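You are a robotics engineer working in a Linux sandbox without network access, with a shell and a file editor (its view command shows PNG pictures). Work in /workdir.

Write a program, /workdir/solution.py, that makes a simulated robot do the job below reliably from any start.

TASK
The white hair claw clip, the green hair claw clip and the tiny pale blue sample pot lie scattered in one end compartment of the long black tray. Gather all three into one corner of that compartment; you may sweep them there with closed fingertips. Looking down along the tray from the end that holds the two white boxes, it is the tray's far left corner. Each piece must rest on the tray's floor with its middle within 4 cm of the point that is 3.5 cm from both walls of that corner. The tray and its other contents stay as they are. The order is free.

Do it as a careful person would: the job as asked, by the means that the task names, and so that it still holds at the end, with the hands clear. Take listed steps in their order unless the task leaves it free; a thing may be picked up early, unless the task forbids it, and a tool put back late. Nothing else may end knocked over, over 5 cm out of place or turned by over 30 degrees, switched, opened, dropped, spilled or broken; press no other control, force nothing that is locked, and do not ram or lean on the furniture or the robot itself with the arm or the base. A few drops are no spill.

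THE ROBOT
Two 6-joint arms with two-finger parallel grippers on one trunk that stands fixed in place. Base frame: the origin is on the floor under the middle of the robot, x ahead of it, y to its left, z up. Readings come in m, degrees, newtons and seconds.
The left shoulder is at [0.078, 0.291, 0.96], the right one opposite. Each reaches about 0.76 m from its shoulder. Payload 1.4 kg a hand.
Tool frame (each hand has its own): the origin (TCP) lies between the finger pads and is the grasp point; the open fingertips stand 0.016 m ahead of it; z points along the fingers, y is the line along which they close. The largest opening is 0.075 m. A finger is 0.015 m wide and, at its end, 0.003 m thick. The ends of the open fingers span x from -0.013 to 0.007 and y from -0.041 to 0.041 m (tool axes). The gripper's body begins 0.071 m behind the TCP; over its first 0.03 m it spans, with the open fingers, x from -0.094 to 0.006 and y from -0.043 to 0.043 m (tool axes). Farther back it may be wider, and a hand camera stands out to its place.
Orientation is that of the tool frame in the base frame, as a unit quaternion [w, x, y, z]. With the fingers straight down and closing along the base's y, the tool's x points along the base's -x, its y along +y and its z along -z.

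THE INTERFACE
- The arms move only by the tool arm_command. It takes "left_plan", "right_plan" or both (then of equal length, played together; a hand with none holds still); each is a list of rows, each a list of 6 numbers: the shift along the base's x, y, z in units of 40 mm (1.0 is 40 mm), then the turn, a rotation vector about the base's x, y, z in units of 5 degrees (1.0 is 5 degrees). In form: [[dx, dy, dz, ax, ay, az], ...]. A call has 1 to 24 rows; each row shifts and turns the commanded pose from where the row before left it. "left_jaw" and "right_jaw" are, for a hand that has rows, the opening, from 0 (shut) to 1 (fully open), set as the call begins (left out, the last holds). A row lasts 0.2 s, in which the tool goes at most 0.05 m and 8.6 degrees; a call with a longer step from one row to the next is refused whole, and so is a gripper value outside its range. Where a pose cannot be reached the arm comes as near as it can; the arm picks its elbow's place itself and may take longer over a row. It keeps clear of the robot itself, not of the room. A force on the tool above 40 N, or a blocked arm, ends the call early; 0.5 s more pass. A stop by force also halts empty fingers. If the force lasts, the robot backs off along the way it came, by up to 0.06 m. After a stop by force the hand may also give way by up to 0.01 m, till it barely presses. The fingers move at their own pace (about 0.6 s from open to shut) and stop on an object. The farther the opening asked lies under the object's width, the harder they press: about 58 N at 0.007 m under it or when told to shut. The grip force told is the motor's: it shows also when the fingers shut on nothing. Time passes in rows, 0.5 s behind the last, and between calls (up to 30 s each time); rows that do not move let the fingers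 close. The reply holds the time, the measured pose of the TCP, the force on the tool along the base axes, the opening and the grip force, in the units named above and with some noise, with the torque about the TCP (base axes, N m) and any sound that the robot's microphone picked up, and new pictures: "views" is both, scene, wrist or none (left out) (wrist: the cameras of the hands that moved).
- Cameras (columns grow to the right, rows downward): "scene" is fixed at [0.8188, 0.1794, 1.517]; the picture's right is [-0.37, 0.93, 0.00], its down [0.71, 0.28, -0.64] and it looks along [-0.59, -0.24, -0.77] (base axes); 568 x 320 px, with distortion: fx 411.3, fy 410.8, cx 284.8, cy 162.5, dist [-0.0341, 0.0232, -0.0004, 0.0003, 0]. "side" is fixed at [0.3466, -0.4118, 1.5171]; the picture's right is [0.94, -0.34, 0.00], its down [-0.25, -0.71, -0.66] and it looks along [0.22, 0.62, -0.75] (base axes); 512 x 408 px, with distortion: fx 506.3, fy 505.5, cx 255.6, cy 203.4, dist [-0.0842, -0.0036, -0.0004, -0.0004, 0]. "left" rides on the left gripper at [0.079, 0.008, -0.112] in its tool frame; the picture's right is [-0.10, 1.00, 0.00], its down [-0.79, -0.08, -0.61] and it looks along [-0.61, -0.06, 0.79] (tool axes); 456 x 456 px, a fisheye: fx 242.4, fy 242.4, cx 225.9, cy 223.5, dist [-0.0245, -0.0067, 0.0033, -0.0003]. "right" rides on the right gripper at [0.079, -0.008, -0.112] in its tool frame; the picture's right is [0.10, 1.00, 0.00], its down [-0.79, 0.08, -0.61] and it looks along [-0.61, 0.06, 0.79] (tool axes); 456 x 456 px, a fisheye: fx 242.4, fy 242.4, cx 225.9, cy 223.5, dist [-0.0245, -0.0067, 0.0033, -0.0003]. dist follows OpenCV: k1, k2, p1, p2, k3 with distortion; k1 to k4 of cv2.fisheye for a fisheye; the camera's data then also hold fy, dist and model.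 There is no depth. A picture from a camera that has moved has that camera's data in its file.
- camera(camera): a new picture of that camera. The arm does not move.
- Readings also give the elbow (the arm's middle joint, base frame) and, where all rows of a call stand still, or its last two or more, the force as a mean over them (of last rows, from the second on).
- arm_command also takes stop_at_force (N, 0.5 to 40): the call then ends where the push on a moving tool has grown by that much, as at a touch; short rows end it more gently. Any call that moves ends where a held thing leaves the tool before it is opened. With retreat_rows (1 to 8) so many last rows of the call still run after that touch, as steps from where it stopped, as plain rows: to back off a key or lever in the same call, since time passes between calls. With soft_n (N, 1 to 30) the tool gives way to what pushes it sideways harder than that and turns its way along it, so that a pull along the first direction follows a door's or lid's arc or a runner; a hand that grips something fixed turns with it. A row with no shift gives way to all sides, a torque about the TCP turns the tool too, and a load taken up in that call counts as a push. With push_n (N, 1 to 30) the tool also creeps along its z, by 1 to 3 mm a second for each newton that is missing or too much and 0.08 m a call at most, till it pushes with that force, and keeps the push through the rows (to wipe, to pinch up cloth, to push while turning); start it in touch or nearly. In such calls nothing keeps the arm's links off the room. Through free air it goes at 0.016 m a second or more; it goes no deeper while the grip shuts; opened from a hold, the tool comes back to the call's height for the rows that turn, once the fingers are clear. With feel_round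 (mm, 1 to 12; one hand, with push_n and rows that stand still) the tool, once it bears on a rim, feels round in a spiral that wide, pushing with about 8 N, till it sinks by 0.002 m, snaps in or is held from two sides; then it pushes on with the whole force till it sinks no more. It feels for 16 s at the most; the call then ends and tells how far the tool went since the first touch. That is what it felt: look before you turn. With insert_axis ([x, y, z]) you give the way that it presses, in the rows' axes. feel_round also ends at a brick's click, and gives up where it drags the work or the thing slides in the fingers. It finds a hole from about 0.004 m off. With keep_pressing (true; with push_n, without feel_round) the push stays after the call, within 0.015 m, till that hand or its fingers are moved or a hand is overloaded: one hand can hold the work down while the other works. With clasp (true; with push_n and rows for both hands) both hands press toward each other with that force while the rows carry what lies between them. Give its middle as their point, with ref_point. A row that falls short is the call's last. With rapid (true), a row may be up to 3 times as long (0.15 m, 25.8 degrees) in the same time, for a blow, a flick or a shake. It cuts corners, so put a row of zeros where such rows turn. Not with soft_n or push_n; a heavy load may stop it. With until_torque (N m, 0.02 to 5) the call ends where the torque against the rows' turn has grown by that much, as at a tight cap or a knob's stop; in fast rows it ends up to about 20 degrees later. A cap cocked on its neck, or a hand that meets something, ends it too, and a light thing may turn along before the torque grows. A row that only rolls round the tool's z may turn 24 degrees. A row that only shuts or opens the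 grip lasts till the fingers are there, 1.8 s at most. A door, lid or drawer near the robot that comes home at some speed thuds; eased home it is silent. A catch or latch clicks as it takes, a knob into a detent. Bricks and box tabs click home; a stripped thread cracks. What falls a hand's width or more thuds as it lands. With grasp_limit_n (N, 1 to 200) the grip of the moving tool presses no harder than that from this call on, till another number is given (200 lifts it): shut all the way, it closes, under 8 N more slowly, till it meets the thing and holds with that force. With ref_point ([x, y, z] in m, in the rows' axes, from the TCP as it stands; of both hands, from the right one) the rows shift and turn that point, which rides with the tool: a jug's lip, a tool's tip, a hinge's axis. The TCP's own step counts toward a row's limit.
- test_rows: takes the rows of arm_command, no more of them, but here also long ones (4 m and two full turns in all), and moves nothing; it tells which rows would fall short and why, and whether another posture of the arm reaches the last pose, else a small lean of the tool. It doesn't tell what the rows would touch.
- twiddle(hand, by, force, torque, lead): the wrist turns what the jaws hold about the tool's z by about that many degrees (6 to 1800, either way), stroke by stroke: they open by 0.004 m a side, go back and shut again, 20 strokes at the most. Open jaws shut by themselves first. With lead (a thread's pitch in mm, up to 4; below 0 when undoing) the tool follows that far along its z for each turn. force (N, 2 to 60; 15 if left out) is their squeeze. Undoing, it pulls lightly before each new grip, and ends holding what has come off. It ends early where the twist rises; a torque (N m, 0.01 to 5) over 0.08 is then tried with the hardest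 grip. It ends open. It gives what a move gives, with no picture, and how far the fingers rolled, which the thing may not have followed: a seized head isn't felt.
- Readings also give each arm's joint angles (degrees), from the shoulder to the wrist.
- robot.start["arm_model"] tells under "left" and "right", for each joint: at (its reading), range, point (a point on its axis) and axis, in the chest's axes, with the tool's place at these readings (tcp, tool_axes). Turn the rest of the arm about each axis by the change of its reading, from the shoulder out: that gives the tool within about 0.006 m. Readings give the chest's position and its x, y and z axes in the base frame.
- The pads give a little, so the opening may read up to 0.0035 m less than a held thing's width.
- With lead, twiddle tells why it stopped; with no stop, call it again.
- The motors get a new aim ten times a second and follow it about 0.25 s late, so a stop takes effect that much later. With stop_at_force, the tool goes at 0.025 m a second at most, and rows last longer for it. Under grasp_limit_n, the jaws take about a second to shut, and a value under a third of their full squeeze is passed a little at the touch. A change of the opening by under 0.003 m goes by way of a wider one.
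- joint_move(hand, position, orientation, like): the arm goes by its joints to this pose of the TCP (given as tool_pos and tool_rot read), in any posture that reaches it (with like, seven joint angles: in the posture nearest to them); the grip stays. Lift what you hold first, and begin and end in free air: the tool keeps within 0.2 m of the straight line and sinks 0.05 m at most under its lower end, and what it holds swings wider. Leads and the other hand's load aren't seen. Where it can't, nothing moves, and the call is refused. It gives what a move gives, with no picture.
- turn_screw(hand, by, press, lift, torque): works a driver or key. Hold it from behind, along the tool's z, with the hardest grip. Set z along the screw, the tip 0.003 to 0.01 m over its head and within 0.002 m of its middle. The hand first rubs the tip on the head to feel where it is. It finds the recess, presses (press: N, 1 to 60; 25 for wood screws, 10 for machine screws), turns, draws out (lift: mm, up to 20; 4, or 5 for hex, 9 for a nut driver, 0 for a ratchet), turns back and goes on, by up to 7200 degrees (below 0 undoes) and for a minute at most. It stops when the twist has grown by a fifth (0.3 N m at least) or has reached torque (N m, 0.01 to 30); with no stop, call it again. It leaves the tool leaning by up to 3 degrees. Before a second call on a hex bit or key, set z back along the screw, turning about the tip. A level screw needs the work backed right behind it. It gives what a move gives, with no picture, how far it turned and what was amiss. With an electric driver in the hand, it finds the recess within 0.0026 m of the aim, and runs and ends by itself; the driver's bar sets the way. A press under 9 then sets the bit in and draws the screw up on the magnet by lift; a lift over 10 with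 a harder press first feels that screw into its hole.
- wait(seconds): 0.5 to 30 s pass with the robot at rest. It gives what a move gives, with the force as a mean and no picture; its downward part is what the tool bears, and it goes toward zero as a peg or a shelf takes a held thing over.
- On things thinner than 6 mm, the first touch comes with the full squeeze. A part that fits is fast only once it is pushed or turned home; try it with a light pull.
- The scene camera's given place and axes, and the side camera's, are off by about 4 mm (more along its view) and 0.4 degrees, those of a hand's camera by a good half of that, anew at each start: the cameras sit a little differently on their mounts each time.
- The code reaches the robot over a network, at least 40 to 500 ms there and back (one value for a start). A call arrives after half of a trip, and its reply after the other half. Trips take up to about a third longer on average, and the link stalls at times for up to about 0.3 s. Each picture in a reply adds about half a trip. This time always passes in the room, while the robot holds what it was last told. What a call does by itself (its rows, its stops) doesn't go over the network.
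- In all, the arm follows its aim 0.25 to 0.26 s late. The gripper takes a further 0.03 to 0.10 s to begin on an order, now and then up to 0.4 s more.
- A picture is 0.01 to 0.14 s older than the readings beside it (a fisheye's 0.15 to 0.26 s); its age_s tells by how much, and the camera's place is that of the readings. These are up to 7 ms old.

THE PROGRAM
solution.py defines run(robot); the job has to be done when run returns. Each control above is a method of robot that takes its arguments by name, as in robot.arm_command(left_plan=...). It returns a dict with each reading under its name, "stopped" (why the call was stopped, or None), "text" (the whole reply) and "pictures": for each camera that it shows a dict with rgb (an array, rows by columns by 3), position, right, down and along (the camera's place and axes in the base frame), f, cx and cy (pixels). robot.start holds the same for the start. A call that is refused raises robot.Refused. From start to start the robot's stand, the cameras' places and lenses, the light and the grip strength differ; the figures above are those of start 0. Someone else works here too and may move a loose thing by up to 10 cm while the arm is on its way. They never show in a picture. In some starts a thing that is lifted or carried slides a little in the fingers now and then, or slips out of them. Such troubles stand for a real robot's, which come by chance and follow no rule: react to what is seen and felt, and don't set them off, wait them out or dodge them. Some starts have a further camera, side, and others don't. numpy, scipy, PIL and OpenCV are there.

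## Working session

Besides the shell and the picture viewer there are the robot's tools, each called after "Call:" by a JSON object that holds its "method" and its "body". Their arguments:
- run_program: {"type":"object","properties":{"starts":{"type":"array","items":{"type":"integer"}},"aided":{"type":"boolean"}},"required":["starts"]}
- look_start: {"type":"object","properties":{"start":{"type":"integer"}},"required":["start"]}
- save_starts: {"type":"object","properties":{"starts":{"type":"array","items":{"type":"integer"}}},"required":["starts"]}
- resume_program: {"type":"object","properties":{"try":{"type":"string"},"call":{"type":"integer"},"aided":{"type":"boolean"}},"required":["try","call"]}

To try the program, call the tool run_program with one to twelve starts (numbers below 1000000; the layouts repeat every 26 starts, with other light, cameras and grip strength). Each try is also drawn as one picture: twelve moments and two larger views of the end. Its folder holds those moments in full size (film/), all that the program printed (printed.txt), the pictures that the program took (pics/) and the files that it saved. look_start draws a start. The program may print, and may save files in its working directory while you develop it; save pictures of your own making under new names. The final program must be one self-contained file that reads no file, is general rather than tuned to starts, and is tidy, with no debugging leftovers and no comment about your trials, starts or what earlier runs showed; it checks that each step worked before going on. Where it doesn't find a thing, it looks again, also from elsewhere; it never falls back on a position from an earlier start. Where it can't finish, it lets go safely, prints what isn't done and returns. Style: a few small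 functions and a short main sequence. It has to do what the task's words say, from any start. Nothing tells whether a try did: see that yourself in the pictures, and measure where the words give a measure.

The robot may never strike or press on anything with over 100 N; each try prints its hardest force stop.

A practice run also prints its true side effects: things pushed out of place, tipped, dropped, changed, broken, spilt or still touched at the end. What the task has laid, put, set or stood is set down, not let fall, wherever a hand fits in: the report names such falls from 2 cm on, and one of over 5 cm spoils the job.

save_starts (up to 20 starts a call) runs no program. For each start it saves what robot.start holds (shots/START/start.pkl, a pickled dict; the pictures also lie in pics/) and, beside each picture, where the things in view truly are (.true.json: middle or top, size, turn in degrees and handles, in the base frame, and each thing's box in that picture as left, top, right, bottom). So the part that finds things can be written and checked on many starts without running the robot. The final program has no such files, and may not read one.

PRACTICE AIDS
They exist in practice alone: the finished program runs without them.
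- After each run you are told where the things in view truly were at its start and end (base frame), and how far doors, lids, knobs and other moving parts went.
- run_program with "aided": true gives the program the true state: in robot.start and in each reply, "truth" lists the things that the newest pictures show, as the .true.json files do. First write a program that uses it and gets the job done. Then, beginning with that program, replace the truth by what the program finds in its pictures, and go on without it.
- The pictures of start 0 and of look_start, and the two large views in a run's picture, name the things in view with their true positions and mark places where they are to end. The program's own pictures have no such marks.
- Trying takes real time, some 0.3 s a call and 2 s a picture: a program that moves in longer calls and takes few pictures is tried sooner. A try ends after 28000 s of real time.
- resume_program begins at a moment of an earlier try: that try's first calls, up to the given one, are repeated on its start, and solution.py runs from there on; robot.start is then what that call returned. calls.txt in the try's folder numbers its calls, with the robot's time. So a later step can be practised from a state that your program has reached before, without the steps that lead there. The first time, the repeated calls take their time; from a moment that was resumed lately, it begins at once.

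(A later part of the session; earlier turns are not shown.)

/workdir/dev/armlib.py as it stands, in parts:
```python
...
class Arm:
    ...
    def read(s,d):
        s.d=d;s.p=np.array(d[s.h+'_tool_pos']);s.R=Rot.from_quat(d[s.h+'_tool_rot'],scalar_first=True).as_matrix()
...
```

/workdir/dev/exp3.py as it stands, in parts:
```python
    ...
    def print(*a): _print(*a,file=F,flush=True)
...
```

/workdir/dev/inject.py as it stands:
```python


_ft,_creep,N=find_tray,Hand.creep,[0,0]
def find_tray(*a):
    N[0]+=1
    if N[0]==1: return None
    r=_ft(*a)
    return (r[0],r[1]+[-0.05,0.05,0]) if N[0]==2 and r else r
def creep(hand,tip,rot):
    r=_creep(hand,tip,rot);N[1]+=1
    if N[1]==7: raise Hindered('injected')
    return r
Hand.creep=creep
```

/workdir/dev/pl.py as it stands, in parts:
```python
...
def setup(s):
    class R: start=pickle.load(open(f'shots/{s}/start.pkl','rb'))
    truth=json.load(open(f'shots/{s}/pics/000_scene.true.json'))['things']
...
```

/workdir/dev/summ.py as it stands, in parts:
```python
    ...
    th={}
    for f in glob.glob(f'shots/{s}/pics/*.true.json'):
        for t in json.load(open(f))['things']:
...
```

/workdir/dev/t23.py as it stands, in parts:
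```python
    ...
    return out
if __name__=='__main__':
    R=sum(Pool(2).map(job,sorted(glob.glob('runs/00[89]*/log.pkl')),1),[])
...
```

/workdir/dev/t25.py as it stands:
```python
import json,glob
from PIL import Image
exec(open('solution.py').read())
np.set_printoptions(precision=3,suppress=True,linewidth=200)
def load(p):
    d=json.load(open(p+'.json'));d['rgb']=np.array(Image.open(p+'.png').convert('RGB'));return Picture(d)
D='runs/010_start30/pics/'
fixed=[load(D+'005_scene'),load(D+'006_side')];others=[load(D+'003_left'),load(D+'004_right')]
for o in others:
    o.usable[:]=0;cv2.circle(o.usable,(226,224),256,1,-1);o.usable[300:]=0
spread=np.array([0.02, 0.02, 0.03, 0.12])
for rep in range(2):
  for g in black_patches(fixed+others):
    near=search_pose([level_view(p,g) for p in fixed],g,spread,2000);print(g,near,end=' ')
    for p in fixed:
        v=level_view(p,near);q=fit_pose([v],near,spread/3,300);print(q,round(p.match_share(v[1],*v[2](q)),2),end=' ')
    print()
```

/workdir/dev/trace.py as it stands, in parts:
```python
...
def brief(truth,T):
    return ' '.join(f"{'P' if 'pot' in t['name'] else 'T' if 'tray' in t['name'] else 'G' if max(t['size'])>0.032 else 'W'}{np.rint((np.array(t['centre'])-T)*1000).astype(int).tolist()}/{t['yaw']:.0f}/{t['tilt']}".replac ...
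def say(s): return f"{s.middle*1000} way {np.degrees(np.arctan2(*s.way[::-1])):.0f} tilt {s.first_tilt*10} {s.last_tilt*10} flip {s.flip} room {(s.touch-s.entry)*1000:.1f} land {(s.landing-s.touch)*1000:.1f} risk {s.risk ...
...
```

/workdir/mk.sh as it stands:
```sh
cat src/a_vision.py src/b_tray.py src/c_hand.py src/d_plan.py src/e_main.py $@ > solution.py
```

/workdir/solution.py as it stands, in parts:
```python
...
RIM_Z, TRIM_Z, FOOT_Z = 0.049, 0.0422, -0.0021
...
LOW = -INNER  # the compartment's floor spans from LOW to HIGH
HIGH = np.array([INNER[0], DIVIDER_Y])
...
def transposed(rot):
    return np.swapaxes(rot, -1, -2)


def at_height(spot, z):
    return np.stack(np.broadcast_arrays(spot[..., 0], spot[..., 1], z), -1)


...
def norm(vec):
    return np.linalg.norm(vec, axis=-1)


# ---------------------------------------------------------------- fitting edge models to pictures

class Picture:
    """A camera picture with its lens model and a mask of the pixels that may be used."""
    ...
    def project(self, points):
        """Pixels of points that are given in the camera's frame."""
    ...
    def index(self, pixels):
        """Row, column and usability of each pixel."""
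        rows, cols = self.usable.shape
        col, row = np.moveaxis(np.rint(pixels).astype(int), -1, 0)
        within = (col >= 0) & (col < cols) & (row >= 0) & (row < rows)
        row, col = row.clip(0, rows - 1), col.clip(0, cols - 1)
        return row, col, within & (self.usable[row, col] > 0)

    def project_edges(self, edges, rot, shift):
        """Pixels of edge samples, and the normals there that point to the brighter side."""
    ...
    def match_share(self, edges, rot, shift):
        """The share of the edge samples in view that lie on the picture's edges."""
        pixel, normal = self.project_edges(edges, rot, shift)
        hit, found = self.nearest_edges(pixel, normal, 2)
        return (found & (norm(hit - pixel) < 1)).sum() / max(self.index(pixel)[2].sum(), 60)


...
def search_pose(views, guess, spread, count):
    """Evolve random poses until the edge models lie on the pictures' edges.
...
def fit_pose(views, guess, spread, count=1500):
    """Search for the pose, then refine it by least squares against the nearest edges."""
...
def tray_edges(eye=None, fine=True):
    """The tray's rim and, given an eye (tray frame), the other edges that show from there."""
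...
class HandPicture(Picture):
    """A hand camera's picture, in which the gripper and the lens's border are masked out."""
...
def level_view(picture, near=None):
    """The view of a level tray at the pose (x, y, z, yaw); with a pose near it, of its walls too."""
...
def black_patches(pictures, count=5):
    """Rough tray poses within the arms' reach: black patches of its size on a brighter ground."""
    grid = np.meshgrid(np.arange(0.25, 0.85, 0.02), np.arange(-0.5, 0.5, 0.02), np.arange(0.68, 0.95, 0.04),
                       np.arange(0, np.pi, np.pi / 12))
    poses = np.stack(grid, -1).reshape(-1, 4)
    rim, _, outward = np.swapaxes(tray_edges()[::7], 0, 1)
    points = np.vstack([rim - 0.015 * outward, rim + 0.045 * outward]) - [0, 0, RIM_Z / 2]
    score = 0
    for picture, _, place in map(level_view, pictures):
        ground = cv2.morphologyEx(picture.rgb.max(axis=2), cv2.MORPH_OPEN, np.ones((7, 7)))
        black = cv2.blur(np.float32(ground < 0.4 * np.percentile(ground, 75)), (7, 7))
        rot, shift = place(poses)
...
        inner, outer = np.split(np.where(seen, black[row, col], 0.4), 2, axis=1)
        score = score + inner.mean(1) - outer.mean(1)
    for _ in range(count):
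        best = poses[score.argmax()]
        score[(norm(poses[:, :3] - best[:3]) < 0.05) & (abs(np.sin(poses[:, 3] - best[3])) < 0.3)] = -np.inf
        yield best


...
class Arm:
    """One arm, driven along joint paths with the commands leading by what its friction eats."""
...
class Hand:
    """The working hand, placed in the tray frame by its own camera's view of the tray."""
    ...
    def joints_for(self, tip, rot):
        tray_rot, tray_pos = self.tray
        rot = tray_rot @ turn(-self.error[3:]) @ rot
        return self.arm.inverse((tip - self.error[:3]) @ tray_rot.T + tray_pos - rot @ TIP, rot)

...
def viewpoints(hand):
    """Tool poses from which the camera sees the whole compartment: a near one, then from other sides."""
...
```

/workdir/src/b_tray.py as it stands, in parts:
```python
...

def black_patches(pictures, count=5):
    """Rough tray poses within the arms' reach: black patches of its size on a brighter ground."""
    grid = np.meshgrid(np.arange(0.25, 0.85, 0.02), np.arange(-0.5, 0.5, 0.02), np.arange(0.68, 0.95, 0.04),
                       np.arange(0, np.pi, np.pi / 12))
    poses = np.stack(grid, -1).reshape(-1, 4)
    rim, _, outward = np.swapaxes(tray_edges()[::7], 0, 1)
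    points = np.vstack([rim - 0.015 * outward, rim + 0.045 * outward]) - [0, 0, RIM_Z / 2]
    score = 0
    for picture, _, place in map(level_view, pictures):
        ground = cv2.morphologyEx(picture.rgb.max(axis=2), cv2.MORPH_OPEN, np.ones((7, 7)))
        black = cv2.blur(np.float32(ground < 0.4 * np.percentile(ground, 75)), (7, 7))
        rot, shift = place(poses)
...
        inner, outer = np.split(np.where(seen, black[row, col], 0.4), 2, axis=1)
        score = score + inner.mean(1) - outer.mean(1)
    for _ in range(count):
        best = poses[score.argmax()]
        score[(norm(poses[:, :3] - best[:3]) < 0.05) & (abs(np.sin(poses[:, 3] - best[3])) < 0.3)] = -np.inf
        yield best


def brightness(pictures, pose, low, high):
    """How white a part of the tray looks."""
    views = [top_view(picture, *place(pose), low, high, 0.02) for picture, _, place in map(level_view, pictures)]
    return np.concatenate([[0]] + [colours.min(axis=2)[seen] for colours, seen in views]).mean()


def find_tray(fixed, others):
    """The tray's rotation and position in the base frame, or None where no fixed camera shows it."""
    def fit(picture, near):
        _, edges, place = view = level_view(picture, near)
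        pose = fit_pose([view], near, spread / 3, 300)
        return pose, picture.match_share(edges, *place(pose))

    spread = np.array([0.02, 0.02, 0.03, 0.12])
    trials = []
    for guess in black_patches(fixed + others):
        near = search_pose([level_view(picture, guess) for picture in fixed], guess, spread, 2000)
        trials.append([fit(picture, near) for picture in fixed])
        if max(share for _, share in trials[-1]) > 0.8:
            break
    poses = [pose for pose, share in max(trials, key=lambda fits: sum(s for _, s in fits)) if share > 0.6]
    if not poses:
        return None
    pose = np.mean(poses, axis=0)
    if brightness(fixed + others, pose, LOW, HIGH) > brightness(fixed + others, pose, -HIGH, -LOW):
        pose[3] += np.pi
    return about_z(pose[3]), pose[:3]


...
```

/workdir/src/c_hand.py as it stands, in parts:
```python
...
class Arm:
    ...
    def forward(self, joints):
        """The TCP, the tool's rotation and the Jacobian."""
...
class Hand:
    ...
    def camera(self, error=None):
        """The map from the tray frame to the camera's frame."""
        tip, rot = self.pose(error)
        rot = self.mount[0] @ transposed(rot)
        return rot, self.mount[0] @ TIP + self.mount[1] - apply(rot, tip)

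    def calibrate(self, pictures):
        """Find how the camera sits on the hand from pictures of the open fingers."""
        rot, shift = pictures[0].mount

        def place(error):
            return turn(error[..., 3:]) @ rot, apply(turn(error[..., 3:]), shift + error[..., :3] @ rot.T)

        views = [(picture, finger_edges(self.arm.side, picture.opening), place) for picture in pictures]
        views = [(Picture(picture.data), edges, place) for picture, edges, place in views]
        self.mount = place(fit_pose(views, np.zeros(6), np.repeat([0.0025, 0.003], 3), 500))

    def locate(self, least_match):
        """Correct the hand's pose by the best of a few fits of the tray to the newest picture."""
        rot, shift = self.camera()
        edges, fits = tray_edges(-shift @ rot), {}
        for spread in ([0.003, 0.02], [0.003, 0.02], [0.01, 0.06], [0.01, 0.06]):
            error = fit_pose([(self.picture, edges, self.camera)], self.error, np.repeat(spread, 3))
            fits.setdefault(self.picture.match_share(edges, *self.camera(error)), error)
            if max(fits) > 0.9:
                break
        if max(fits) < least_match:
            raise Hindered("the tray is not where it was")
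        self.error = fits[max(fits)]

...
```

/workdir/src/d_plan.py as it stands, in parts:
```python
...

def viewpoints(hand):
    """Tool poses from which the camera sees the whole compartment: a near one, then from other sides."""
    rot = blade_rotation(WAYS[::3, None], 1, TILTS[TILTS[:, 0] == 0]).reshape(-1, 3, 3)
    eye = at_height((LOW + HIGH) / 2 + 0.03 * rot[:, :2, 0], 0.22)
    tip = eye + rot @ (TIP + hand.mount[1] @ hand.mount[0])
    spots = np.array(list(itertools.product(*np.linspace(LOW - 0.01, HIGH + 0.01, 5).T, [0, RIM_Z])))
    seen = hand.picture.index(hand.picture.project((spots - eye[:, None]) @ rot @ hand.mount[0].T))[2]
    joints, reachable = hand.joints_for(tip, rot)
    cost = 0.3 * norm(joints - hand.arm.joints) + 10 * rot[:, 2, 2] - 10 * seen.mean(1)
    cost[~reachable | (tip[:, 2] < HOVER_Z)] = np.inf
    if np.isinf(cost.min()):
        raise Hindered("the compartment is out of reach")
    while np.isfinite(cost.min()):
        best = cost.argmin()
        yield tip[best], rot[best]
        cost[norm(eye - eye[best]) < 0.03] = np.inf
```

Call:
{"method": "save_starts", "body": {"starts": [60,61,62,63,64,65,66,67,68,69,70,78,79,80,82,83,84,86,87,88]}}

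```text
shots/60: start.pkl, pics/000_scene.true.json, pics/000_right.true.json, pics/000_left.true.json, pics/000_side.true.json
shots/61: start.pkl, pics/000_scene.true.json, pics/000_right.true.json, pics/000_left.true.json, pics/000_side.true.json
shots/62: start.pkl, pics/000_scene.true.json, pics/000_right.true.json, pics/000_left.true.json, pics/000_side.true.json
shots/63: start.pkl, pics/000_scene.true.json, pics/000_right.true.json, pics/000_left.true.json, pics/000_side.true.json
shots/64: start.pkl, pics/000_scene.true.json, pics/000_right.true.json, pics/000_left.true.json, pics/000_side.true.json
shots/65: start.pkl, pics/000_scene.true.json, pics/000_right.true.json, pics/000_left.true.json, pics/000_side.true.json
shots/66: start.pkl, pics/000_scene.true.json, pics/000_right.true.json, pics/000_left.true.json, pics/000_side.true.json
shots/67: start.pkl, pics/000_scene.true.json, pics/000_right.true.json, pics/000_left.true.json, pics/000_side.true.json
shots/68: start.pkl, pics/000_scene.true.json, pics/000_right.true.json, pics/000_left.true.json, pics/000_side.true.json
shots/69: start.pkl, pics/000_scene.true.json, pics/000_right.true.json, pics/000_left.true.json, pics/000_side.true.json
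shots/70: start.pkl, pics/000_scene.true.json, pics/000_right.true.json, pics/000_left.true.json, pics/000_side.true.json
shots/78: start.pkl, pics/000_scene.true.json, pics/000_right.true.json, pics/000_left.true.json, pics/000_side.true.json
shots/79: start.pkl, pics/000_scene.true.json, pics/000_right.true.json, pics/000_left.true.json, pics/000_side.true.json
shots/80: start.pkl, pics/000_scene.true.json, pics/000_right.true.json, pics/000_left.true.json, pics/000_side.true.json
shots/82: start.pkl, pics/000_scene.true.json, pics/000_right.true.json, pics/000_left.true.json, pics/000_side.true.json
shots/83: start.pkl, pics/000_scene.true.json, pics/000_right.true.json, pics/000_left.true.json, pics/000_side.true.json
shots/84: start.pkl, pics/000_scene.true.json, pics/000_right.true.json, pics/000_left.true.json, pics/000_side.true.json
shots/86: start.pkl, pics/000_scene.true.json, pics/000_right.true.json, pics/000_left.true.json, pics/000_side.true.json
shots/87: start.pkl, pics/000_scene.true.json, pics/000_right.true.json, pics/000_left.true.json, pics/000_side.true.json
shots/88: start.pkl, pics/000_scene.true.json, pics/000_right.true.json, pics/000_left.true.json, pics/000_side.true.json
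```

Call:
{"method": "save_starts", "body": {"starts": [90,91,92,94,95,96,71,72,73,74,75,76,77,81,85,89,93,97,98,99]}}

```text
shots/90: start.pkl, pics/000_scene.true.json, pics/000_right.true.json, pics/000_left.true.json, pics/000_side.true.json
shots/91: start.pkl, pics/000_scene.true.json, pics/000_right.true.json, pics/000_left.true.json, pics/000_side.true.json
shots/92: start.pkl, pics/000_scene.true.json, pics/000_right.true.json, pics/000_left.true.json, pics/000_side.true.json
shots/94: start.pkl, pics/000_scene.true.json, pics/000_right.true.json, pics/000_left.true.json, pics/000_side.true.json
shots/95: start.pkl, pics/000_scene.true.json, pics/000_right.true.json, pics/000_left.true.json, pics/000_side.true.json
shots/96: start.pkl, pics/000_scene.true.json, pics/000_right.true.json, pics/000_left.true.json, pics/000_side.true.json
shots/71: start.pkl, pics/000_scene.true.json, pics/000_right.true.json, pics/000_left.true.json, pics/000_side.true.json
shots/72: start.pkl, pics/000_scene.true.json, pics/000_right.true.json, pics/000_left.true.json, pics/000_side.true.json
shots/73: start.pkl, pics/000_scene.true.json, pics/000_right.true.json, pics/000_left.true.json, pics/000_side.true.json
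shots/74: start.pkl, pics/000_scene.true.json, pics/000_right.true.json, pics/000_left.true.json, pics/000_side.true.json
shots/75: start.pkl, pics/000_scene.true.json, pics/000_right.true.json, pics/000_left.true.json, pics/000_side.true.json
shots/76: start.pkl, pics/000_scene.true.json, pics/000_right.true.json, pics/000_left.true.json, pics/000_side.true.json
shots/77: start.pkl, pics/000_scene.true.json, pics/000_right.true.json, pics/000_left.true.json, pics/000_side.true.json
shots/81: start.pkl, pics/000_scene.true.json, pics/000_right.true.json, pics/000_left.true.json, pics/000_side.true.json
shots/85: start.pkl, pics/000_scene.true.json, pics/000_right.true.json, pics/000_left.true.json, pics/000_side.true.json
shots/89: start.pkl, pics/000_scene.true.json, pics/000_right.true.json, pics/000_left.true.json, pics/000_side.true.json
shots/93: start.pkl, pics/000_scene.true.json, pics/000_right.true.json, pics/000_left.true.json, pics/000_side.true.json
shots/97: start.pkl, pics/000_scene.true.json, pics/000_right.true.json, pics/000_left.true.json, pics/000_side.true.json
shots/98: start.pkl, pics/000_scene.true.json, pics/000_right.true.json, pics/000_left.true.json, pics/000_side.true.json
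shots/99: start.pkl, pics/000_scene.true.json, pics/000_right.true.json, pics/000_left.true.json, pics/000_side.true.json
```

```bash
cd /workdir && cat > dev/t26.py <<'E'
import glob,pickle,sys,json
from multiprocessing import Pool
src=open('solution.py').read().replace("        best = poses[score.argmax()]\n","        best = poses[score.argmax()];SC.append(score.max())\n")
SC=[];exec(src)
def truth(s):
    for f in glob.glob(f'shots/{s}/pics/*.true.json'):
        d=json.load(open(f));d=d if isinstance(d,list) else d.get('things',d)
        for t in d:
            if t['name']=='lift-out tray': return np.r_[t['centre'][:2],.803]
def job(s):
    S=pickle.load(open(f'shots/{s}/start.pkl','rb'));T=truth(s);out=[]
    p=Picture(S['pictures']['scene']);others=[HandPicture(S,x) for x in('left','right')]
    spread=np.array([0.02, 0.02, 0.03, 0.12])
    for g in black_patches([p]+others):
        near=search_pose([level_view(p,g)],g,spread,2000)
        v=level_view(p,near);q=fit_pose([v],near,spread/3,300);sh=p.match_share(v[1],*v[2](q))
        seen=p.index(p.project_edges(v[1],*v[2](q))[0])[2]
        out.append((SC[-1],sh,seen.mean(),seen.sum(),norm(g[:3]-T)*1000,norm(q[:3]-T)*1000,*q))
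    return np.array(out)
if __name__=='__main__':
    pickle.dump(Pool(2).map(job,range(100),1),open('/tmp/R3.pkl','wb'))
E
time OMP_NUM_THREADS=1 OPENBLAS_NUM_THREADS=1 python dev/t26.py; cat > dev/t27.py <<'E'
import pickle,numpy as np
np.set_printoptions(precision=2,suppress=True,linewidth=200)
R=np.array(pickle.load(open('/tmp/R3.pkl','rb')))
ok=R[...,5]<25
print('first ok',ok[:,0].sum(),'any',ok.any(1).sum())
for n,m in(('right',ok),('wrong',~ok)): print(n,m.sum());print(np.percentile(R[m][:,:6],[0,1,5,50,95,99,100],axis=0).T)
for s,r in enumerate(R):
    if not ok[s,0] or r[0,1]<.75 or (~ok[s]).any() and r[~ok[s],1].max()>r[0,1]-.05: print(s);print(r)
E
python dev/t27.py
```

```text
first ok 98 any 100
right 348
[[  0.78   0.82   0.86   1.05   1.52   1.62   1.69]
 [  0.72   0.75   0.78   0.89   0.99   1.     1.  ]
 [  0.57   0.57   0.69   1.     1.     1.     1.  ]
 [109.   139.   158.   233.   256.   256.   256.  ]
 [ 10.44  10.44  10.44  60.9  107.47 131.54 150.1 ]
 [  1.67   1.93   3.36   6.85  12.7   13.22  20.95]]
wrong 152
[[  0.79   0.8    0.84   0.97   1.22   1.36   1.45]
 [  0.21   0.24   0.28   0.58   0.7    0.8    0.9 ]
 [  0.15   0.39   0.52   1.     1.     1.     1.  ]
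 [ 34.    74.57 112.65 229.   256.   256.   256.  ]
 [ 14.46  52.82  76.22 110.04 215.94 286.39 296.02]
 [ 35.13  37.19  59.82  99.59 214.83 293.15 299.18]]
51
[[  1.4    0.77   0.77 180.    10.44   6.16   0.5    0.1    0.8    0.  ]
 [  1.05   0.49   0.92 236.   120.45  94.22   0.5    0.01   0.8    0.  ]
 [  0.91   0.76   0.79 185.    53.94  35.13   0.48   0.08   0.78   0.  ]
 [  0.91   0.77   0.77 180.    73.95   6.16   0.5    0.1    0.8    0.  ]
 [  0.84   0.49   0.92 236.   153.2   94.19   0.5    0.01   0.8    0.  ]]
52
[[  1.19   0.62   1.   256.   136.12  92.94   0.53   0.2    0.73   0.01]
 [  1.09   0.88   1.   256.    14.46   5.44   0.5    0.15   0.8    0.01]
 [  0.97   0.88   1.   256.    79.81   5.34   0.5    0.15   0.8    0.01]
 [  0.97   0.88   1.   256.    60.41   5.34   0.5    0.15   0.8    3.15]
 [  0.95   0.68   1.   256.   110.49  39.92   0.5    0.19   0.8    3.15]]
61
[[  1.45   0.64   1.   255.    14.46  37.21   0.49   0.07   0.77   0.  ]
 [  1.12   0.64   1.   255.   109.04  37.3    0.49   0.07   0.77   0.  ]
 [  1.04   0.64   1.   255.    90.6   37.17   0.49   0.07   0.77   0.  ]
 [  1.01   0.79   0.98 252.    90.6    8.6    0.49   0.05   0.8   -0.  ]
 [  0.92   0.64   1.   255.    63.    37.2    0.49   0.07   0.77   0.  ]]
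90
[[  1.22   0.72   0.85 198.    14.46   8.55   0.49   0.15   0.8   -0.  ]
 [  1.02   0.72   0.85 198.    63.     8.55   0.49   0.15   0.8   -0.  ]
 [  0.94   0.54   0.98 229.   280.23 299.18   0.28   0.18   0.6    3.15]
 [  0.92   0.55   0.98 229.   292.8  297.43   0.28   0.18   0.6    3.15]
 [  0.86   0.56   0.96 218.    70.77  95.01   0.48   0.06   0.78  -0.  ]]
real	6m35.954s
user	10m43.805s
sys	1m43.494s
```

```bash
cd /workdir && python - <<'E'
p='src/b_tray.py';s=open(p).read()
old=s[s.index('def black_patches'):s.index('def brightness')]
new='''def blackness(pictures, poses):
    """For each tray pose, how much blacker the pictures are inside its outline than around it."""
    rim, _, outward = np.swapaxes(tray_edges()[::7], 0, 1)
    points = np.vstack([rim - 0.015 * outward, rim + 0.045 * outward]) - [0, 0, RIM_Z / 2]
    score = 0
    for picture, _, place in map(level_view, pictures):
        ground = cv2.morphologyEx(picture.rgb.max(axis=2), cv2.MORPH_OPEN, np.ones((7, 7)))
        black = cv2.blur(np.float32(ground < 0.4 * np.percentile(ground, 75)), (7, 7))
        rot, shift = place(poses)
        row, col, seen = picture.index(picture.project(points @ transposed(rot) + shift[:, None]))
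        inner, outer = np.split(np.where(seen, black[row, col], 0.4), 2, axis=1)
        score = score + inner.mean(1) - outer.mean(1)
    return score


def black_patches(pictures, count=5):
    """Rough tray poses within the arms' reach: black patches of its size on a brighter ground."""
    grid = np.meshgrid(np.arange(0.25, 0.85, 0.02), np.arange(-0.5, 0.5, 0.02), np.arange(0.68, 0.95, 0.04),
                       np.arange(0, np.pi, np.pi / 12))
    poses = np.stack(grid, -1).reshape(-1, 4)
    score = blackness(pictures, poses)
    for _ in range(count):
        best = poses[score.argmax()]
        score[(norm(poses[:, :3] - best[:3]) < 0.05) & (abs(np.sin(poses[:, 3] - best[3])) < 0.3)] = -np.inf
        yield best


'''
s=s.replace(old,new);open(p,'w').write(s)
E
sh mk.sh; cat > dev/t28.py <<'E'
import pickle
exec(open('solution.py').read())
np.set_printoptions(precision=2,suppress=True,linewidth=200)
R=np.array(pickle.load(open('/tmp/R3.pkl','rb')));ok=R[...,5]<25;B=[]
for s,r in enumerate(R):
    S=pickle.load(open(f'shots/{s}/start.pkl','rb'))
    P=[Picture(S['pictures']['scene'])]+[HandPicture(S,x) for x in('left','right')]
    B.append(np.array([blackness([p],r[:,6:10]) for p in P]).T)
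B=np.array(B)
for name,sc in dict(share=R[...,1],count=R[...,1]*R[...,2],mid=R[...,1]*R[...,2]**.25,b=B.sum(2),both=R[...,1]+.3*B.sum(2),both2=R[...,1]+.5*B.sum(2),both3=R[...,1]*R[...,2]**.25+.3*B.sum(2)).items():
    gap=np.where(ok,sc,-9).max(1)-np.where(~ok,sc,-9).max(1);i=np.argsort(gap)[:8];print(name,i,gap[i])
for s in range(100):
    for k in range(5):
        if not ok[s,k] and R[s,k,1]>.69: print(s,R[s,k],B[s,k],R[s,ok[s].argmax(),1],B[s,ok[s].argmax()])
E
python dev/t28.py
```

```text
share [51 97 30 61 77 90 16 17] [0.01 0.1  0.12 0.15 0.15 0.16 0.16 0.17]
count [51 37 25 93 30 81 90 44] [-0.01  0.02  0.03  0.03  0.05  0.06  0.07  0.08]
mid [51 97 30 90 81 37 61 22] [0.   0.1  0.11 0.13 0.14 0.15 0.15 0.17]
b [81 69 34 13 65 39 30 53] [-0.1  -0.04 -0.    0.01  0.05  0.05  0.06  0.07]
both [30 81 51 37 97 39 69 52] [0.14 0.14 0.2  0.23 0.23 0.25 0.26 0.27]
both2 [81 30 69 37 39  9 87 53] [0.12 0.16 0.25 0.26 0.26 0.29 0.3  0.31]
both3 [81 30 37 51  9 97 49 39] [0.11 0.12 0.18 0.2  0.23 0.23 0.24 0.25]
14 [  1.16   0.7    1.   233.    92.24 104.36   0.54  -0.05   0.79  -0.01] [0.48 0.4  0.12] 0.89453125 [0.7  0.27 0.31]
16 [  0.97   0.73   0.37  71.   147.68 147.17   0.6    0.26   0.81   1.57] [0.24 0.23 0.14] 0.8932038834951457 [0.55 0.37 0.27]
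27 [  1.07   0.73   1.   233.   110.49  93.57   0.49  -0.04   0.78  -0.01] [0.54 0.25 0.21] 0.93359375 [0.7  0.21 0.32]
43 [  1.09   0.75   1.   233.   130.42 116.12   0.5   -0.07   0.8   -0.  ] [0.5  0.46 0.12] 0.9646017699115044 [0.72 0.38 0.19]
43 [  1.04   0.7    0.6  114.   167.72 166.48   0.52  -0.05   0.67   1.57] [0.33 0.14 0.33] 0.9646017699115044 [0.72 0.38 0.19]
51 [  0.91   0.76   0.79 185.    53.94  35.13   0.48   0.08   0.78   0.  ] [0.39 0.08 0.24] 0.7666666666666667 [0.49 0.33 0.53]
70 [  0.82   0.79   0.59 137.   107.47  43.57   0.55   0.09   0.8    3.13] [0.26 0.09 0.19] 0.96875 [0.51 0.06 0.44]
77 [  0.93   0.82   0.49  78.   101.73 112.05   0.61   0.11   0.8    1.56] [ 0.32  0.24 -0.06] 0.9744897959183674 [0.55 0.19 0.21]
79 [  1.12   0.69   1.   233.    90.6  101.42   0.5   -0.05   0.8   -0.01] [0.51 0.39 0.14] 0.984375 [0.76 0.2  0.42]
95 [  1.04   0.69   0.56 110.   167.72 197.6    0.52  -0.08   0.66   1.57] [0.35 0.14 0.16] 0.9527896995708155 [0.64 0.4  0.45]
97 [  0.93   0.9    0.54 102.   129.73  69.18   0.5    0.15   0.85   3.14] [0.6  0.03 0.07] 1.0 [0.58 0.3  0.27]
```

```bash
cd /workdir && python - <<'E'
p='src/b_tray.py';s=open(p).read()
old=s[s.index('def find_tray'):s.index('    if brightness(fixed')]
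new='''def find_tray(fixed, others):
    """The tray's rotation and position in the base frame, or None where no fixed camera shows it."""
    spread, candidates = np.array([0.02, 0.02, 0.03, 0.12]), {}
    for guess in black_patches(fixed + others):
        near = search_pose([level_view(picture, guess) for picture in fixed], guess, spread, 2000)
        views = [level_view(picture, near) for picture in fixed]
        poses = np.array([fit_pose([view], near, spread / 3, 300) for view in views])
        shares = np.array([picture.match_share(edges, *place(pose))
                           for (picture, edges, place), pose in zip(views, poses)])
        if shares.max() > 0.6:
            pose = poses[shares > 0.6].mean(0)
            candidates[shares.sum() + 0.3 * blackness(fixed + others, pose[None])[0]] = pose
    if not candidates:
        return None
    pose = candidates[max(candidates)]
'''
s=s.replace(old,new);open(p,'w').write(s)
E
sh mk.sh; sed -i '/^spread=/,$d' dev/t25.py; echo "
for i in range(2): print(find_tray(fixed,others)[1],find_tray(fixed[:1],others)[1])" >> dev/t25.py; python dev/t25.py
cat > dev/t29.py <<'E'
import pickle
exec(open('solution.py').read())
np.set_printoptions(precision=2,suppress=True,linewidth=200)
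exec(open('dev/t26.py').read().split('SC=[];exec(src)')[1].split('def job')[0]);import glob,json
class Rb: pass
for s in range(12):
    r=Rb();r.start=pickle.load(open(f'shots/{s}/start.pkl','rb'));T=truth(s);tray=(np.eye(3),T)
    arms=[Arm(r,x) for x in('left','right')];c=at_height((LOW+HIGH)/2,0)+T
    arm=min(arms,key=lambda a:norm(a.points[0]-c));h=Hand(arm,tray);tip,rot=next(viewpoints(h));now=h.pose()[0]
    print(s,arm.side,now,tip,[bool(h.joints_for(at_height(now+f*(tip-now),now[2]),rot)[1]) for f in(1,.9,.8,.7,.6,.5,.3)])
E
python dev/t29.py
```

```text
[0.498 0.149 0.801] [0.498 0.149 0.801]
[0.498 0.149 0.801] [0.498 0.149 0.801]
0 left [-0.21  0.02  0.19] [ 0.02 -0.07  0.09] [False, False, False, False, True, True, True]
1 right [-0.22 -0.23  0.19] [ 0.01 -0.17  0.09] [False, False, False, False, False, False, True]
2 right [-0.26 -0.21  0.21] [ 0.03 -0.17  0.1 ] [False, False, False, False, True, True, True]
3 right [-0.25 -0.2   0.19] [ 0.02 -0.17  0.09] [False, False, False, False, False, False, False]
4 left [-0.21  0.01  0.19] [ 0.02 -0.07  0.09] [False, False, False, False, True, True, True]
5 right [-0.21 -0.21  0.21] [ 0.01 -0.17  0.09] [False, False, False, False, False, False, False]
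6 right [-0.25 -0.19  0.19] [ 0.03 -0.17  0.1 ] [False, False, False, True, True, True, True]
7 right [-0.2  -0.24  0.19] [ 0.02 -0.17  0.09] [False, False, False, False, False, False, False]
8 left [-0.19 -0.02  0.19] [ 0.02 -0.07  0.09] [False, False, False, False, False, False, False]
9 right [-0.18 -0.28  0.19] [ 0.01 -0.17  0.09] [False, False, False, False, False, False, True]
10 right [-0.25 -0.2   0.19] [ 0.03 -0.17  0.1 ] [False, False, False, True, True, True, True]
11 right [-0.25 -0.21  0.21] [ 0.02 -0.17  0.09] [False, False, False, False, False, False, False]
```

```bash
cd /workdir && python - <<'E'
p='src/d_plan.py';s=open(p).read()
s=s.replace("def viewpoints(hand):","def viewpoints(hand, height=0.22, aside=0.03):").replace("0.03 * rot[:, :2, 0], 0.22)","aside * rot[:, :2, 0], height)")
open(p,'w').write(s)
p='src/c_hand.py';s=open(p).read()
s=s.replace('''    def calibrate(self''','''    def eye(self):
        rot, shift = self.camera()
        return -shift @ rot

    def calibrate(self''')
s=s.replace('''        rot, shift = self.camera()
        edges, fits = tray_edges(-shift @ rot), {}
        for spread in ([0.003, 0.02], [0.003, 0.02], [0.01, 0.06], [0.01, 0.06]):''','''        edges, fits = tray_edges(self.eye()), {}
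        for spread in ([0.003, 0.02], [0.003, 0.02], [0.01, 0.06], [0.02, 0.06]):''')
open(p,'w').write(s)
E
sh mk.sh; sed -i '$d' dev/t29.py; sed -i 's/range(12)/range(20)/' dev/t29.py; cat >> dev/t29.py <<'E'
    t2,r2=next(viewpoints(h,h.eye()[2],0.17));q=h.joints_for(t2,r2)[0];Q=np.linspace(arm.joints,q,9)
    print(s,arm.side,now,t2,r2[:,2],np.degrees(q).round(),(arm.forward(Q)[0][:,2].min()-.819).round(3))
E
python dev/t29.py
```

```text
0 left [-0.21  0.02  0.19] [-0.   -0.06  0.23] [ 0.43 -0.05 -0.9 ] [ 32.  43.  32.  82. 101. -18.] 0.189
1 right [-0.22 -0.23  0.19] [-0.03 -0.14  0.22] [ 0.35  0.09 -0.93] [29. 38. 38. 83. 95. -3.] 0.189Traceback (most recent call last):
  File "/workdir/dev/t29.py", line 10, in <module>
    t2,r2=next(viewpoints(h,h.eye()[2],0.17));q=h.joints_for(t2,r2)[0];Q=np.linspace(arm.joints,q,9)
          ~~~~^^^^^^^^^^^^^^^^^^^^^^^^^^^^^^^
  File "<string>", line 677, in viewpoints
Hindered: the compartment is out of reach
```

```bash
cd /workdir && sed -i 's/,0.17))/,0.25))/' dev/t29.py; python dev/t29.py
```

```text
0 left [-0.21  0.02  0.19] [-0.11 -0.04  0.21] [ 0.26 -0.04 -0.97] [33. 22. 66. 78. 96.  2.] 0.189
1 right [-0.22 -0.23  0.19] [-0.13 -0.16  0.21] [ 0.26 -0.03 -0.97] [ 34.  20.  68.  80. 100.  17.] 0.189
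2 right [-0.26 -0.21  0.21] [-0.09 -0.18  0.24] [ 0.35  0.09 -0.93] [25. 30. 47. 82. 94. -7.] 0.209
3 right [-0.25 -0.2   0.19] [-0.11 -0.19  0.21] [ 0.26  0.04 -0.97] [35. 24. 63. 79. 97.  4.] 0.189
4 left [-0.21  0.01  0.19] [-0.11 -0.04  0.21] [ 0.26 -0.04 -0.97] [33. 22. 66. 78. 96.  2.] 0.189
5 right [-0.21 -0.21  0.21] [-0.11 -0.19  0.23] [ 0.26  0.04 -0.97] [29. 19. 66. 81. 95. -3.] 0.21
6 right [-0.25 -0.19  0.19] [-0.11 -0.19  0.21] [ 0.26  0.04 -0.97] [25. 29. 55. 81. 94. -6.] 0.189
7 right [-0.2  -0.24  0.19] [-0.11 -0.19  0.21] [ 0.26  0.04 -0.97] [35. 24. 63. 79. 97.  4.] 0.189
8 left [-0.19 -0.02  0.19] [-0.11 -0.04  0.21] [ 0.26 -0.04 -0.97] [33. 22. 65. 79. 96.  2.] 0.19
9 right [-0.18 -0.28  0.19] [-0.13 -0.16  0.21] [ 0.26 -0.03 -0.97] [ 34.  20.  69.  80. 100.  17.] 0.189
10 right [-0.25 -0.2   0.19] [-0.11 -0.19  0.21] [ 0.26  0.04 -0.97] [25. 29. 56. 81. 94. -6.] 0.189
11 right [-0.25 -0.21  0.21] [-0.1  -0.17  0.25] [ 0.3   0.18 -0.94] [35. 25. 54. 81. 92.  4.] 0.212
12 left [-0.21  0.01  0.19] [-0.11 -0.04  0.21] [ 0.26 -0.04 -0.97] [33. 22. 66. 78. 96.  2.] 0.189
13 right [-0.26 -0.18  0.22] [-0.11 -0.14  0.25] [ 0.34  0.09 -0.94] [34. 21. 58. 81. 96. 18.] 0.218
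14 right [-0.23 -0.28  0.19] [-0.11 -0.19  0.21] [ 0.26  0.04 -0.97] [25. 29. 56. 81. 94. -6.] 0.189
15 right [-0.19 -0.23  0.19] [-0.11 -0.19  0.21] [ 0.26  0.04 -0.97] [35. 24. 62. 80. 97.  4.] 0.189
16 left [-0.2  -0.    0.19] [-0.11 -0.04  0.21] [ 0.26 -0.04 -0.97] [33. 22. 66. 78. 96.  2.] 0.189
17 right [-0.2  -0.21  0.19] [-0.13 -0.16  0.21] [ 0.26 -0.03 -0.97] [ 34.  20.  67.  81. 100.  17.] 0.192
18 right [-0.27 -0.23  0.19] [-0.11 -0.19  0.21] [ 0.26  0.04 -0.97] [25. 29. 55. 81. 94. -6.] 0.189
19 right [-0.19 -0.23  0.19] [-0.11 -0.19  0.21] [ 0.26  0.04 -0.97] [35. 24. 63. 79. 97.  3.] 0.189
```

```bash
cd /workdir && cat > dev/noside.py <<'E'


_run0=run
def run(robot):
    robot.start['pictures'].pop('side',None)
    _run0(robot)
E
sh mk.sh dev/inject.py dev/noside.py dev/trace.py; python -c "exec(open('solution.py').read())"
```

```text
(no output)
```

Call:
{"method": "run_program", "body": {"starts": [30,51,61,70], "aided": true}}

```text
start 30: the program ran to its end; ended at 296 s after 80 calls; force stops 0; side effects: none; picture: runs/014_start30/film.png
truly, at the start (base frame, m): sample pot middle [0.5, 0.061, 0.808], turned -90.0 degrees; lift-out tray lash compartment top [0.5, 0.031, 0.803], turned -90.0 degrees; hair claw clip middle [0.459, 0.005, 0.816], turned -90.0 degrees; hair claw clip middle [0.453, 0.051, 0.815], turned -90.0 degrees; hoop earring middle [0.463, 0.145, 0.805], turned -80.0 degrees; blotting sheet box middle [0.466, 0.269, 0.814], turned -91.0 degrees; lift-out tray middle [0.5, 0.15, 0.826], turned -90.0 degrees; hair claw jaw middle [0.463, 0.051, 0.812], turned to -0.0 degrees (shut 0.0, open 50.0); hair claw jaw middle [0.47, 0.005, 0.813], turned to -0.0 degrees (shut 0.0, open 50.0);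 sample pot lid middle [0.5, 0.061, 0.814], turned -90.0 degrees; earring card middle [0.528, 0.15, 0.803], turned -76.0 degrees; hoop earring middle [0.531, 0.154, 0.805], turned 180.0 degrees; nail gem box middle [0.534, 0.269, 0.814], turned -89.0 degrees
truly, at the end (base frame, m): sample pot middle [0.549, -0.002, 0.808], turned -100.0 degrees; lift-out tray lash compartment top [0.502, 0.031, 0.803], turned -90.0 degrees; hair claw clip middle [0.515, -0.006, 0.816], turned -100.0 degrees; hair claw clip middle [0.524, 0.036, 0.815], turned -106.0 degrees; hoop earring middle [0.464, 0.144, 0.805], turned -80.0 degrees; blotting sheet box middle [0.467, 0.268, 0.814], turned -91.0 degrees; lift-out tray middle [0.501, 0.15, 0.826], turned -90.0 degrees; earring card middle [0.529, 0.15, 0.803], turned -76.0 degrees; hoop earring middle [0.532, 0.154, 0.805], turned -180.0 degrees; hair claw jaw middle [0.526, -0.008, 0.813], turned to -0.0 degrees (shut 0.0, open 50.0); nail gem box middle [0.535, 0.269, 0.814], turned -89.0 degrees; sample pot lid middle [0.549, -0.002, 0.814], turned -100.0 degrees; hair claw jaw middle [0.534, 0.032, 0.812], turned to -0.0 degrees (shut 0.0, open 50.0)
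truly, parts that move: hair claw jaw turns from 0 (shut) to 50 (open) degrees: -0 at the start, -0 to -0 on the way, -0 at the end; hair claw jaw turns from 0 (shut) to 50 (open) degrees: -0 at the start, -0 to -0 on the way, -0 at the end; bronzer compact lid turns from 0 (shut) to 120 (open) degrees: -0 at the start, -0 to -0 on the way, -0 at the end; hair claw jaw turns from 0 (shut) to 50 (open) degrees: -0 at the start, -0 to -0 on the way, -0 at the end; hair claw jaw turns from 0 (shut) to 50 (open) degrees: -0 at the start, -0 to -0 on the way, -0 at the end; hair claw jaw turns from 0 (shut) to 50 (open) degrees: -0 at the start, -0 to -0 on the way, -0 at the end; hair claw jaw turns from 0 (shut) to 50 (open) degrees: -0 at the start, -0 to -0 on the way, -0 at the end; hair claw jaw turns from 0 (shut) to 50 (open) degrees: -0 at the start, -0 to -0 on the way, -0 at the end
Backing off: injected.
Done: all three pieces lie in the corner.

start 51: the program ran to its end; ended at 331 s after 96 calls; force stops 0; side effects: none; picture: runs/014_start51/film.png
truly, at the start (base frame, m): sample pot middle [0.5, 0.011, 0.808], turned -90.0 degrees; lift-out tray lash compartment top [0.5, -0.019, 0.803], turned -90.0 degrees; hair claw clip middle [0.459, -0.045, 0.816], turned -90.0 degrees; hair claw clip middle [0.453, 0.001, 0.815], turned -90.0 degrees; hair claw jaw middle [0.47, -0.045, 0.813], turned to -0.0 degrees (shut 0.0, open 50.0); hoop earring middle [0.463, 0.095, 0.805], turned -80.0 degrees; hair claw jaw middle [0.463, 0.001, 0.812], turned to -0.0 degrees (shut 0.0, open 50.0); lift-out tray middle [0.5, 0.1, 0.826], turned -90.0 degrees; sample pot lid middle [0.5, 0.011, 0.814], turned -90.0 degrees; blotting sheet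 box middle [0.466, 0.219, 0.814], turned -91.0 degrees; earring card middle [0.528, 0.1, 0.803], turned -76.0 degrees; hoop earring middle [0.531, 0.104, 0.805], turned 180.0 degrees; nail gem box middle [0.534, 0.219, 0.814], turned -89.0 degrees
truly, at the end (base frame, m): sample pot middle [0.519, -0.053, 0.808], turned -86.0 degrees; lift-out tray lash compartment top [0.5, -0.019, 0.803], turned -90.0 degrees; hair claw clip middle [0.542, -0.048, 0.816], turned -93.0 degrees; hair claw clip middle [0.517, -0.017, 0.815], turned -86.0 degrees; sample pot lid middle [0.519, -0.053, 0.814], turned -86.0 degrees; hair claw jaw middle [0.552, -0.049, 0.813], turned to -0.0 degrees (shut 0.0, open 50.0); hair claw jaw middle [0.528, -0.017, 0.812], turned to -0.0 degrees (shut 0.0, open 50.0); lift-out tray middle [0.5, 0.1, 0.826], turned -90.0 degrees; earring card middle [0.528, 0.1, 0.803], turned -76.0 degrees; hoop earring middle [0.463, 0.095, 0.805], turned -80.0 degrees; hoop earring middle [0.531, 0.104, 0.805], turned 180.0 degrees; bronzer compact lid middle [0.69, 0.05, 0.813], turned to -0.0 degrees (shut 0.0, open 120.0); bronzer compact middle [0.69, 0.05, 0.804], turned -90.0 degrees; blotting sheet box middle [0.466, 0.219, 0.814], turned -91.0 degrees; brow gel cap middle [0.78, 0.041, 0.808], turned 90.0 degrees; nail gem box middle [0.534, 0.219, 0.814], turned -89.0 degrees
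truly, parts that move: hair claw jaw turns from 0 (shut) to 50 (open) degrees: -0 at the start, -0 to -0 on the way, -0 at the end; hair claw jaw turns from 0 (shut) to 50 (open) degrees: -0 at the start, -0 to -0 on the way, -0 at the end; bronzer compact lid turns from 0 (shut) to 120 (open) degrees: -0 at the start, -0 to -0 on the way, -0 at the end; straightener arm turns from 0 (shut) to 7 (open) degrees: -0 at the start, -0 to -0 on the way, -0 at the end; hair claw jaw turns from 0 (shut) to 50 (open) degrees: -0 at the start, -0 to -0 on the way, -0 at the end; hair claw jaw turns from 0 (shut) to 50 (open) degrees: -0 at the start, -0 to -0 on the way, -0 at the end; hair claw jaw turns from 0 (shut) to 50 (open) degrees: -0 at the start, -0 to -0 on the way, -0 at the end; hair claw jaw turns from 0 (shut) to 50 (open) degrees: -0 at the start, -0 to -0 on the way, -0 at the end
Backing off: injected.
Done: all three pieces lie in the corner.

start 61: the program ran to its end; ended at 364 s after 100 calls; force stops 0; side effects: none; picture: runs/014_start61/film.png
truly, at the start (base frame, m): lift-out tray lash compartment top [0.5, -0.069, 0.803], turned -90.0 degrees; hair claw clip middle [0.459, -0.095, 0.816], turned -90.0 degrees; hair claw clip middle [0.453, -0.049, 0.815], turned -90.0 degrees; hair claw jaw middle [0.47, -0.095, 0.813], turned to -0.0 degrees (shut 0.0, open 50.0); hoop earring middle [0.463, 0.045, 0.805], turned -80.0 degrees; hair claw jaw middle [0.463, -0.049, 0.812], turned to -0.0 degrees (shut 0.0, open 50.0); blotting sheet box middle [0.466, 0.169, 0.814], turned -91.0 degrees; lift-out tray middle [0.5, 0.05, 0.826], turned -90.0 degrees; sample pot lid middle [0.5, -0.039, 0.814], turned -90.0 degrees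; earring card middle [0.528, 0.05, 0.803], turned -76.0 degrees; hoop earring middle [0.531, 0.054, 0.805], turned 180.0 degrees; nail gem box middle [0.534, 0.169, 0.814], turned -89.0 degrees
truly, at the end (base frame, m): lift-out tray lash compartment top [0.5, -0.069, 0.803], turned -90.0 degrees; hair claw clip middle [0.541, -0.101, 0.816], turned -95.0 degrees; hair claw clip middle [0.524, -0.068, 0.815], turned -105.0 degrees; hoop earring middle [0.463, 0.045, 0.805], turned -80.0 degrees; blotting sheet box middle [0.466, 0.169, 0.814], turned -91.0 degrees; lift-out tray middle [0.5, 0.05, 0.826], turned -90.0 degrees; sample pot lid middle [0.517, -0.1, 0.814], turned -81.0 degrees; hair claw jaw middle [0.534, -0.071, 0.812], turned to -0.0 degrees (shut 0.0, open 50.0); earring card middle [0.528, 0.05, 0.803], turned -76.0 degrees; hoop earring middle [0.531, 0.054, 0.805], turned 180.0 degrees; hair claw jaw middle [0.552, -0.102, 0.813], turned to -0.0 degrees (shut 0.0, open 50.0); nail gem box middle [0.534, 0.169, 0.814], turned -89.0 degrees
truly, parts that move: hair claw jaw turns from 0 (shut) to 50 (open) degrees: -0 at the start, -0 to -0 on the way, -0 at the end; hair claw jaw turns from 0 (shut) to 50 (open) degrees: -0 at the start, -0 to -0 on the way, -0 at the end; straightener arm turns from 0 (shut) to 7 (open) degrees: -0 at the start, -0 to -0 on the way, -0 at the end; bronzer compact lid turns from 0 (shut) to 120 (open) degrees: -0 at the start, -0 to -0 on the way, -0 at the end; hair claw jaw turns from 0 (shut) to 50 (open) degrees: -0 at the start, -0 to -0 on the way, -0 at the end; hair claw jaw turns from 0 (shut) to 50 (open) degrees: -0 at the start, -0 to -0 on the way, -0 at the end; hair claw jaw turns from 0 (shut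) to 50 (open) degrees: -0 at the start, -0 to -0 on the way, -0 at the end; hair claw jaw turns from 0 (shut) to 50 (open) degrees: -0 at the start, -0 to -0 on the way, -0 at the end
Backing off: injected.
Done: all three pieces lie in the corner.

start 70: the program ran to its end; ended at 257 s after 81 calls; force stops 0; side effects: none; picture: runs/014_start70/film.png
truly, at the start (base frame, m): sample pot middle [0.55, -0.039, 0.808], turned -90.0 degrees; lift-out tray lash compartment top [0.55, -0.069, 0.803], turned -90.0 degrees; hair claw clip middle [0.509, -0.095, 0.816], turned -90.0 degrees; hair claw clip middle [0.503, -0.049, 0.815], turned -90.0 degrees; hair claw jaw middle [0.52, -0.095, 0.813], turned to -0.0 degrees (shut 0.0, open 50.0); hair claw jaw middle [0.513, -0.049, 0.812], turned to -0.0 degrees (shut 0.0, open 50.0); hoop earring middle [0.513, 0.045, 0.805], turned -80.0 degrees; blotting sheet box middle [0.516, 0.169, 0.814], turned -91.0 degrees; lift-out tray middle [0.55, 0.05, 0.826], turned -90.0 degrees; sample pot lid middle [0.55, -0.039, 0.814], turned -90.0 degrees; earring card middle [0.578, 0.05, 0.803], turned -76.0 degrees; hoop earring middle [0.581, 0.054, 0.805], turned 180.0 degrees; nail gem box middle [0.584, 0.169, 0.814], turned -89.0 degrees
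truly, at the end (base frame, m): sample pot middle [0.573, -0.102, 0.808], turned -80.0 degrees; lift-out tray lash compartment top [0.55, -0.069, 0.803], turned -90.0 degrees; hair claw clip middle [0.59, -0.099, 0.816], turned -92.0 degrees; hair claw clip middle [0.568, -0.065, 0.815], turned -98.0 degrees; sample pot lid middle [0.573, -0.102, 0.814], turned -80.0 degrees; hair claw jaw middle [0.6, -0.1, 0.813], turned to -0.0 degrees (shut 0.0, open 50.0); hair claw jaw middle [0.578, -0.067, 0.812], turned to -0.0 degrees (shut 0.0, open 50.0); lift-out tray middle [0.55, 0.05, 0.826], turned -90.0 degrees; earring card middle [0.578, 0.05, 0.803], turned -76.0 degrees; hoop earring middle [0.513, 0.045, 0.805], turned -80.0 degrees; hoop earring middle [0.581, 0.054, 0.805], turned -180.0 degrees; bronzer compact lid middle [0.74, 0.0, 0.813], turned to -0.0 degrees (shut 0.0, open 120.0); bronzer compact middle [0.74, 0.0, 0.804], turned -90.0 degrees; nail gem box middle [0.584, 0.169, 0.814], turned -89.0 degrees; brow gel cap middle [0.83, -0.009, 0.808], turned 90.0 degrees; blotting sheet box middle [0.516, 0.169, 0.814], turned -91.0 degrees
truly, parts that move: hair claw jaw turns from 0 (shut) to 50 (open) degrees: -0 at the start, -0 to -0 on the way, -0 at the end; hair claw jaw turns from 0 (shut) to 50 (open) degrees: -0 at the start, -0 to -0 on the way, -0 at the end; straightener arm turns from 0 (shut) to 7 (open) degrees: -0 at the start, -0 to -0 on the way, -0 at the end; bronzer compact lid turns from 0 (shut) to 120 (open) degrees: -0 at the start, -0 to -0 on the way, -0 at the end; hair claw jaw turns from 0 (shut) to 50 (open) degrees: -0 at the start, -0 to -0 on the way, -0 at the end; hair claw jaw turns from 0 (shut) to 50 (open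) degrees: -0 at the start, -0 to -0 on the way, -0 at the end; hair claw jaw turns from 0 (shut) to 50 (open) degrees: -0 at the start, -0 to -0 on the way, -0 at the end; hair claw jaw turns from 0 (shut) to 50 (open) degrees: -0 at the start, -0 to -0 on the way, -0 at the end
Backing off: injected.
Done: all three pieces lie in the corner.
```

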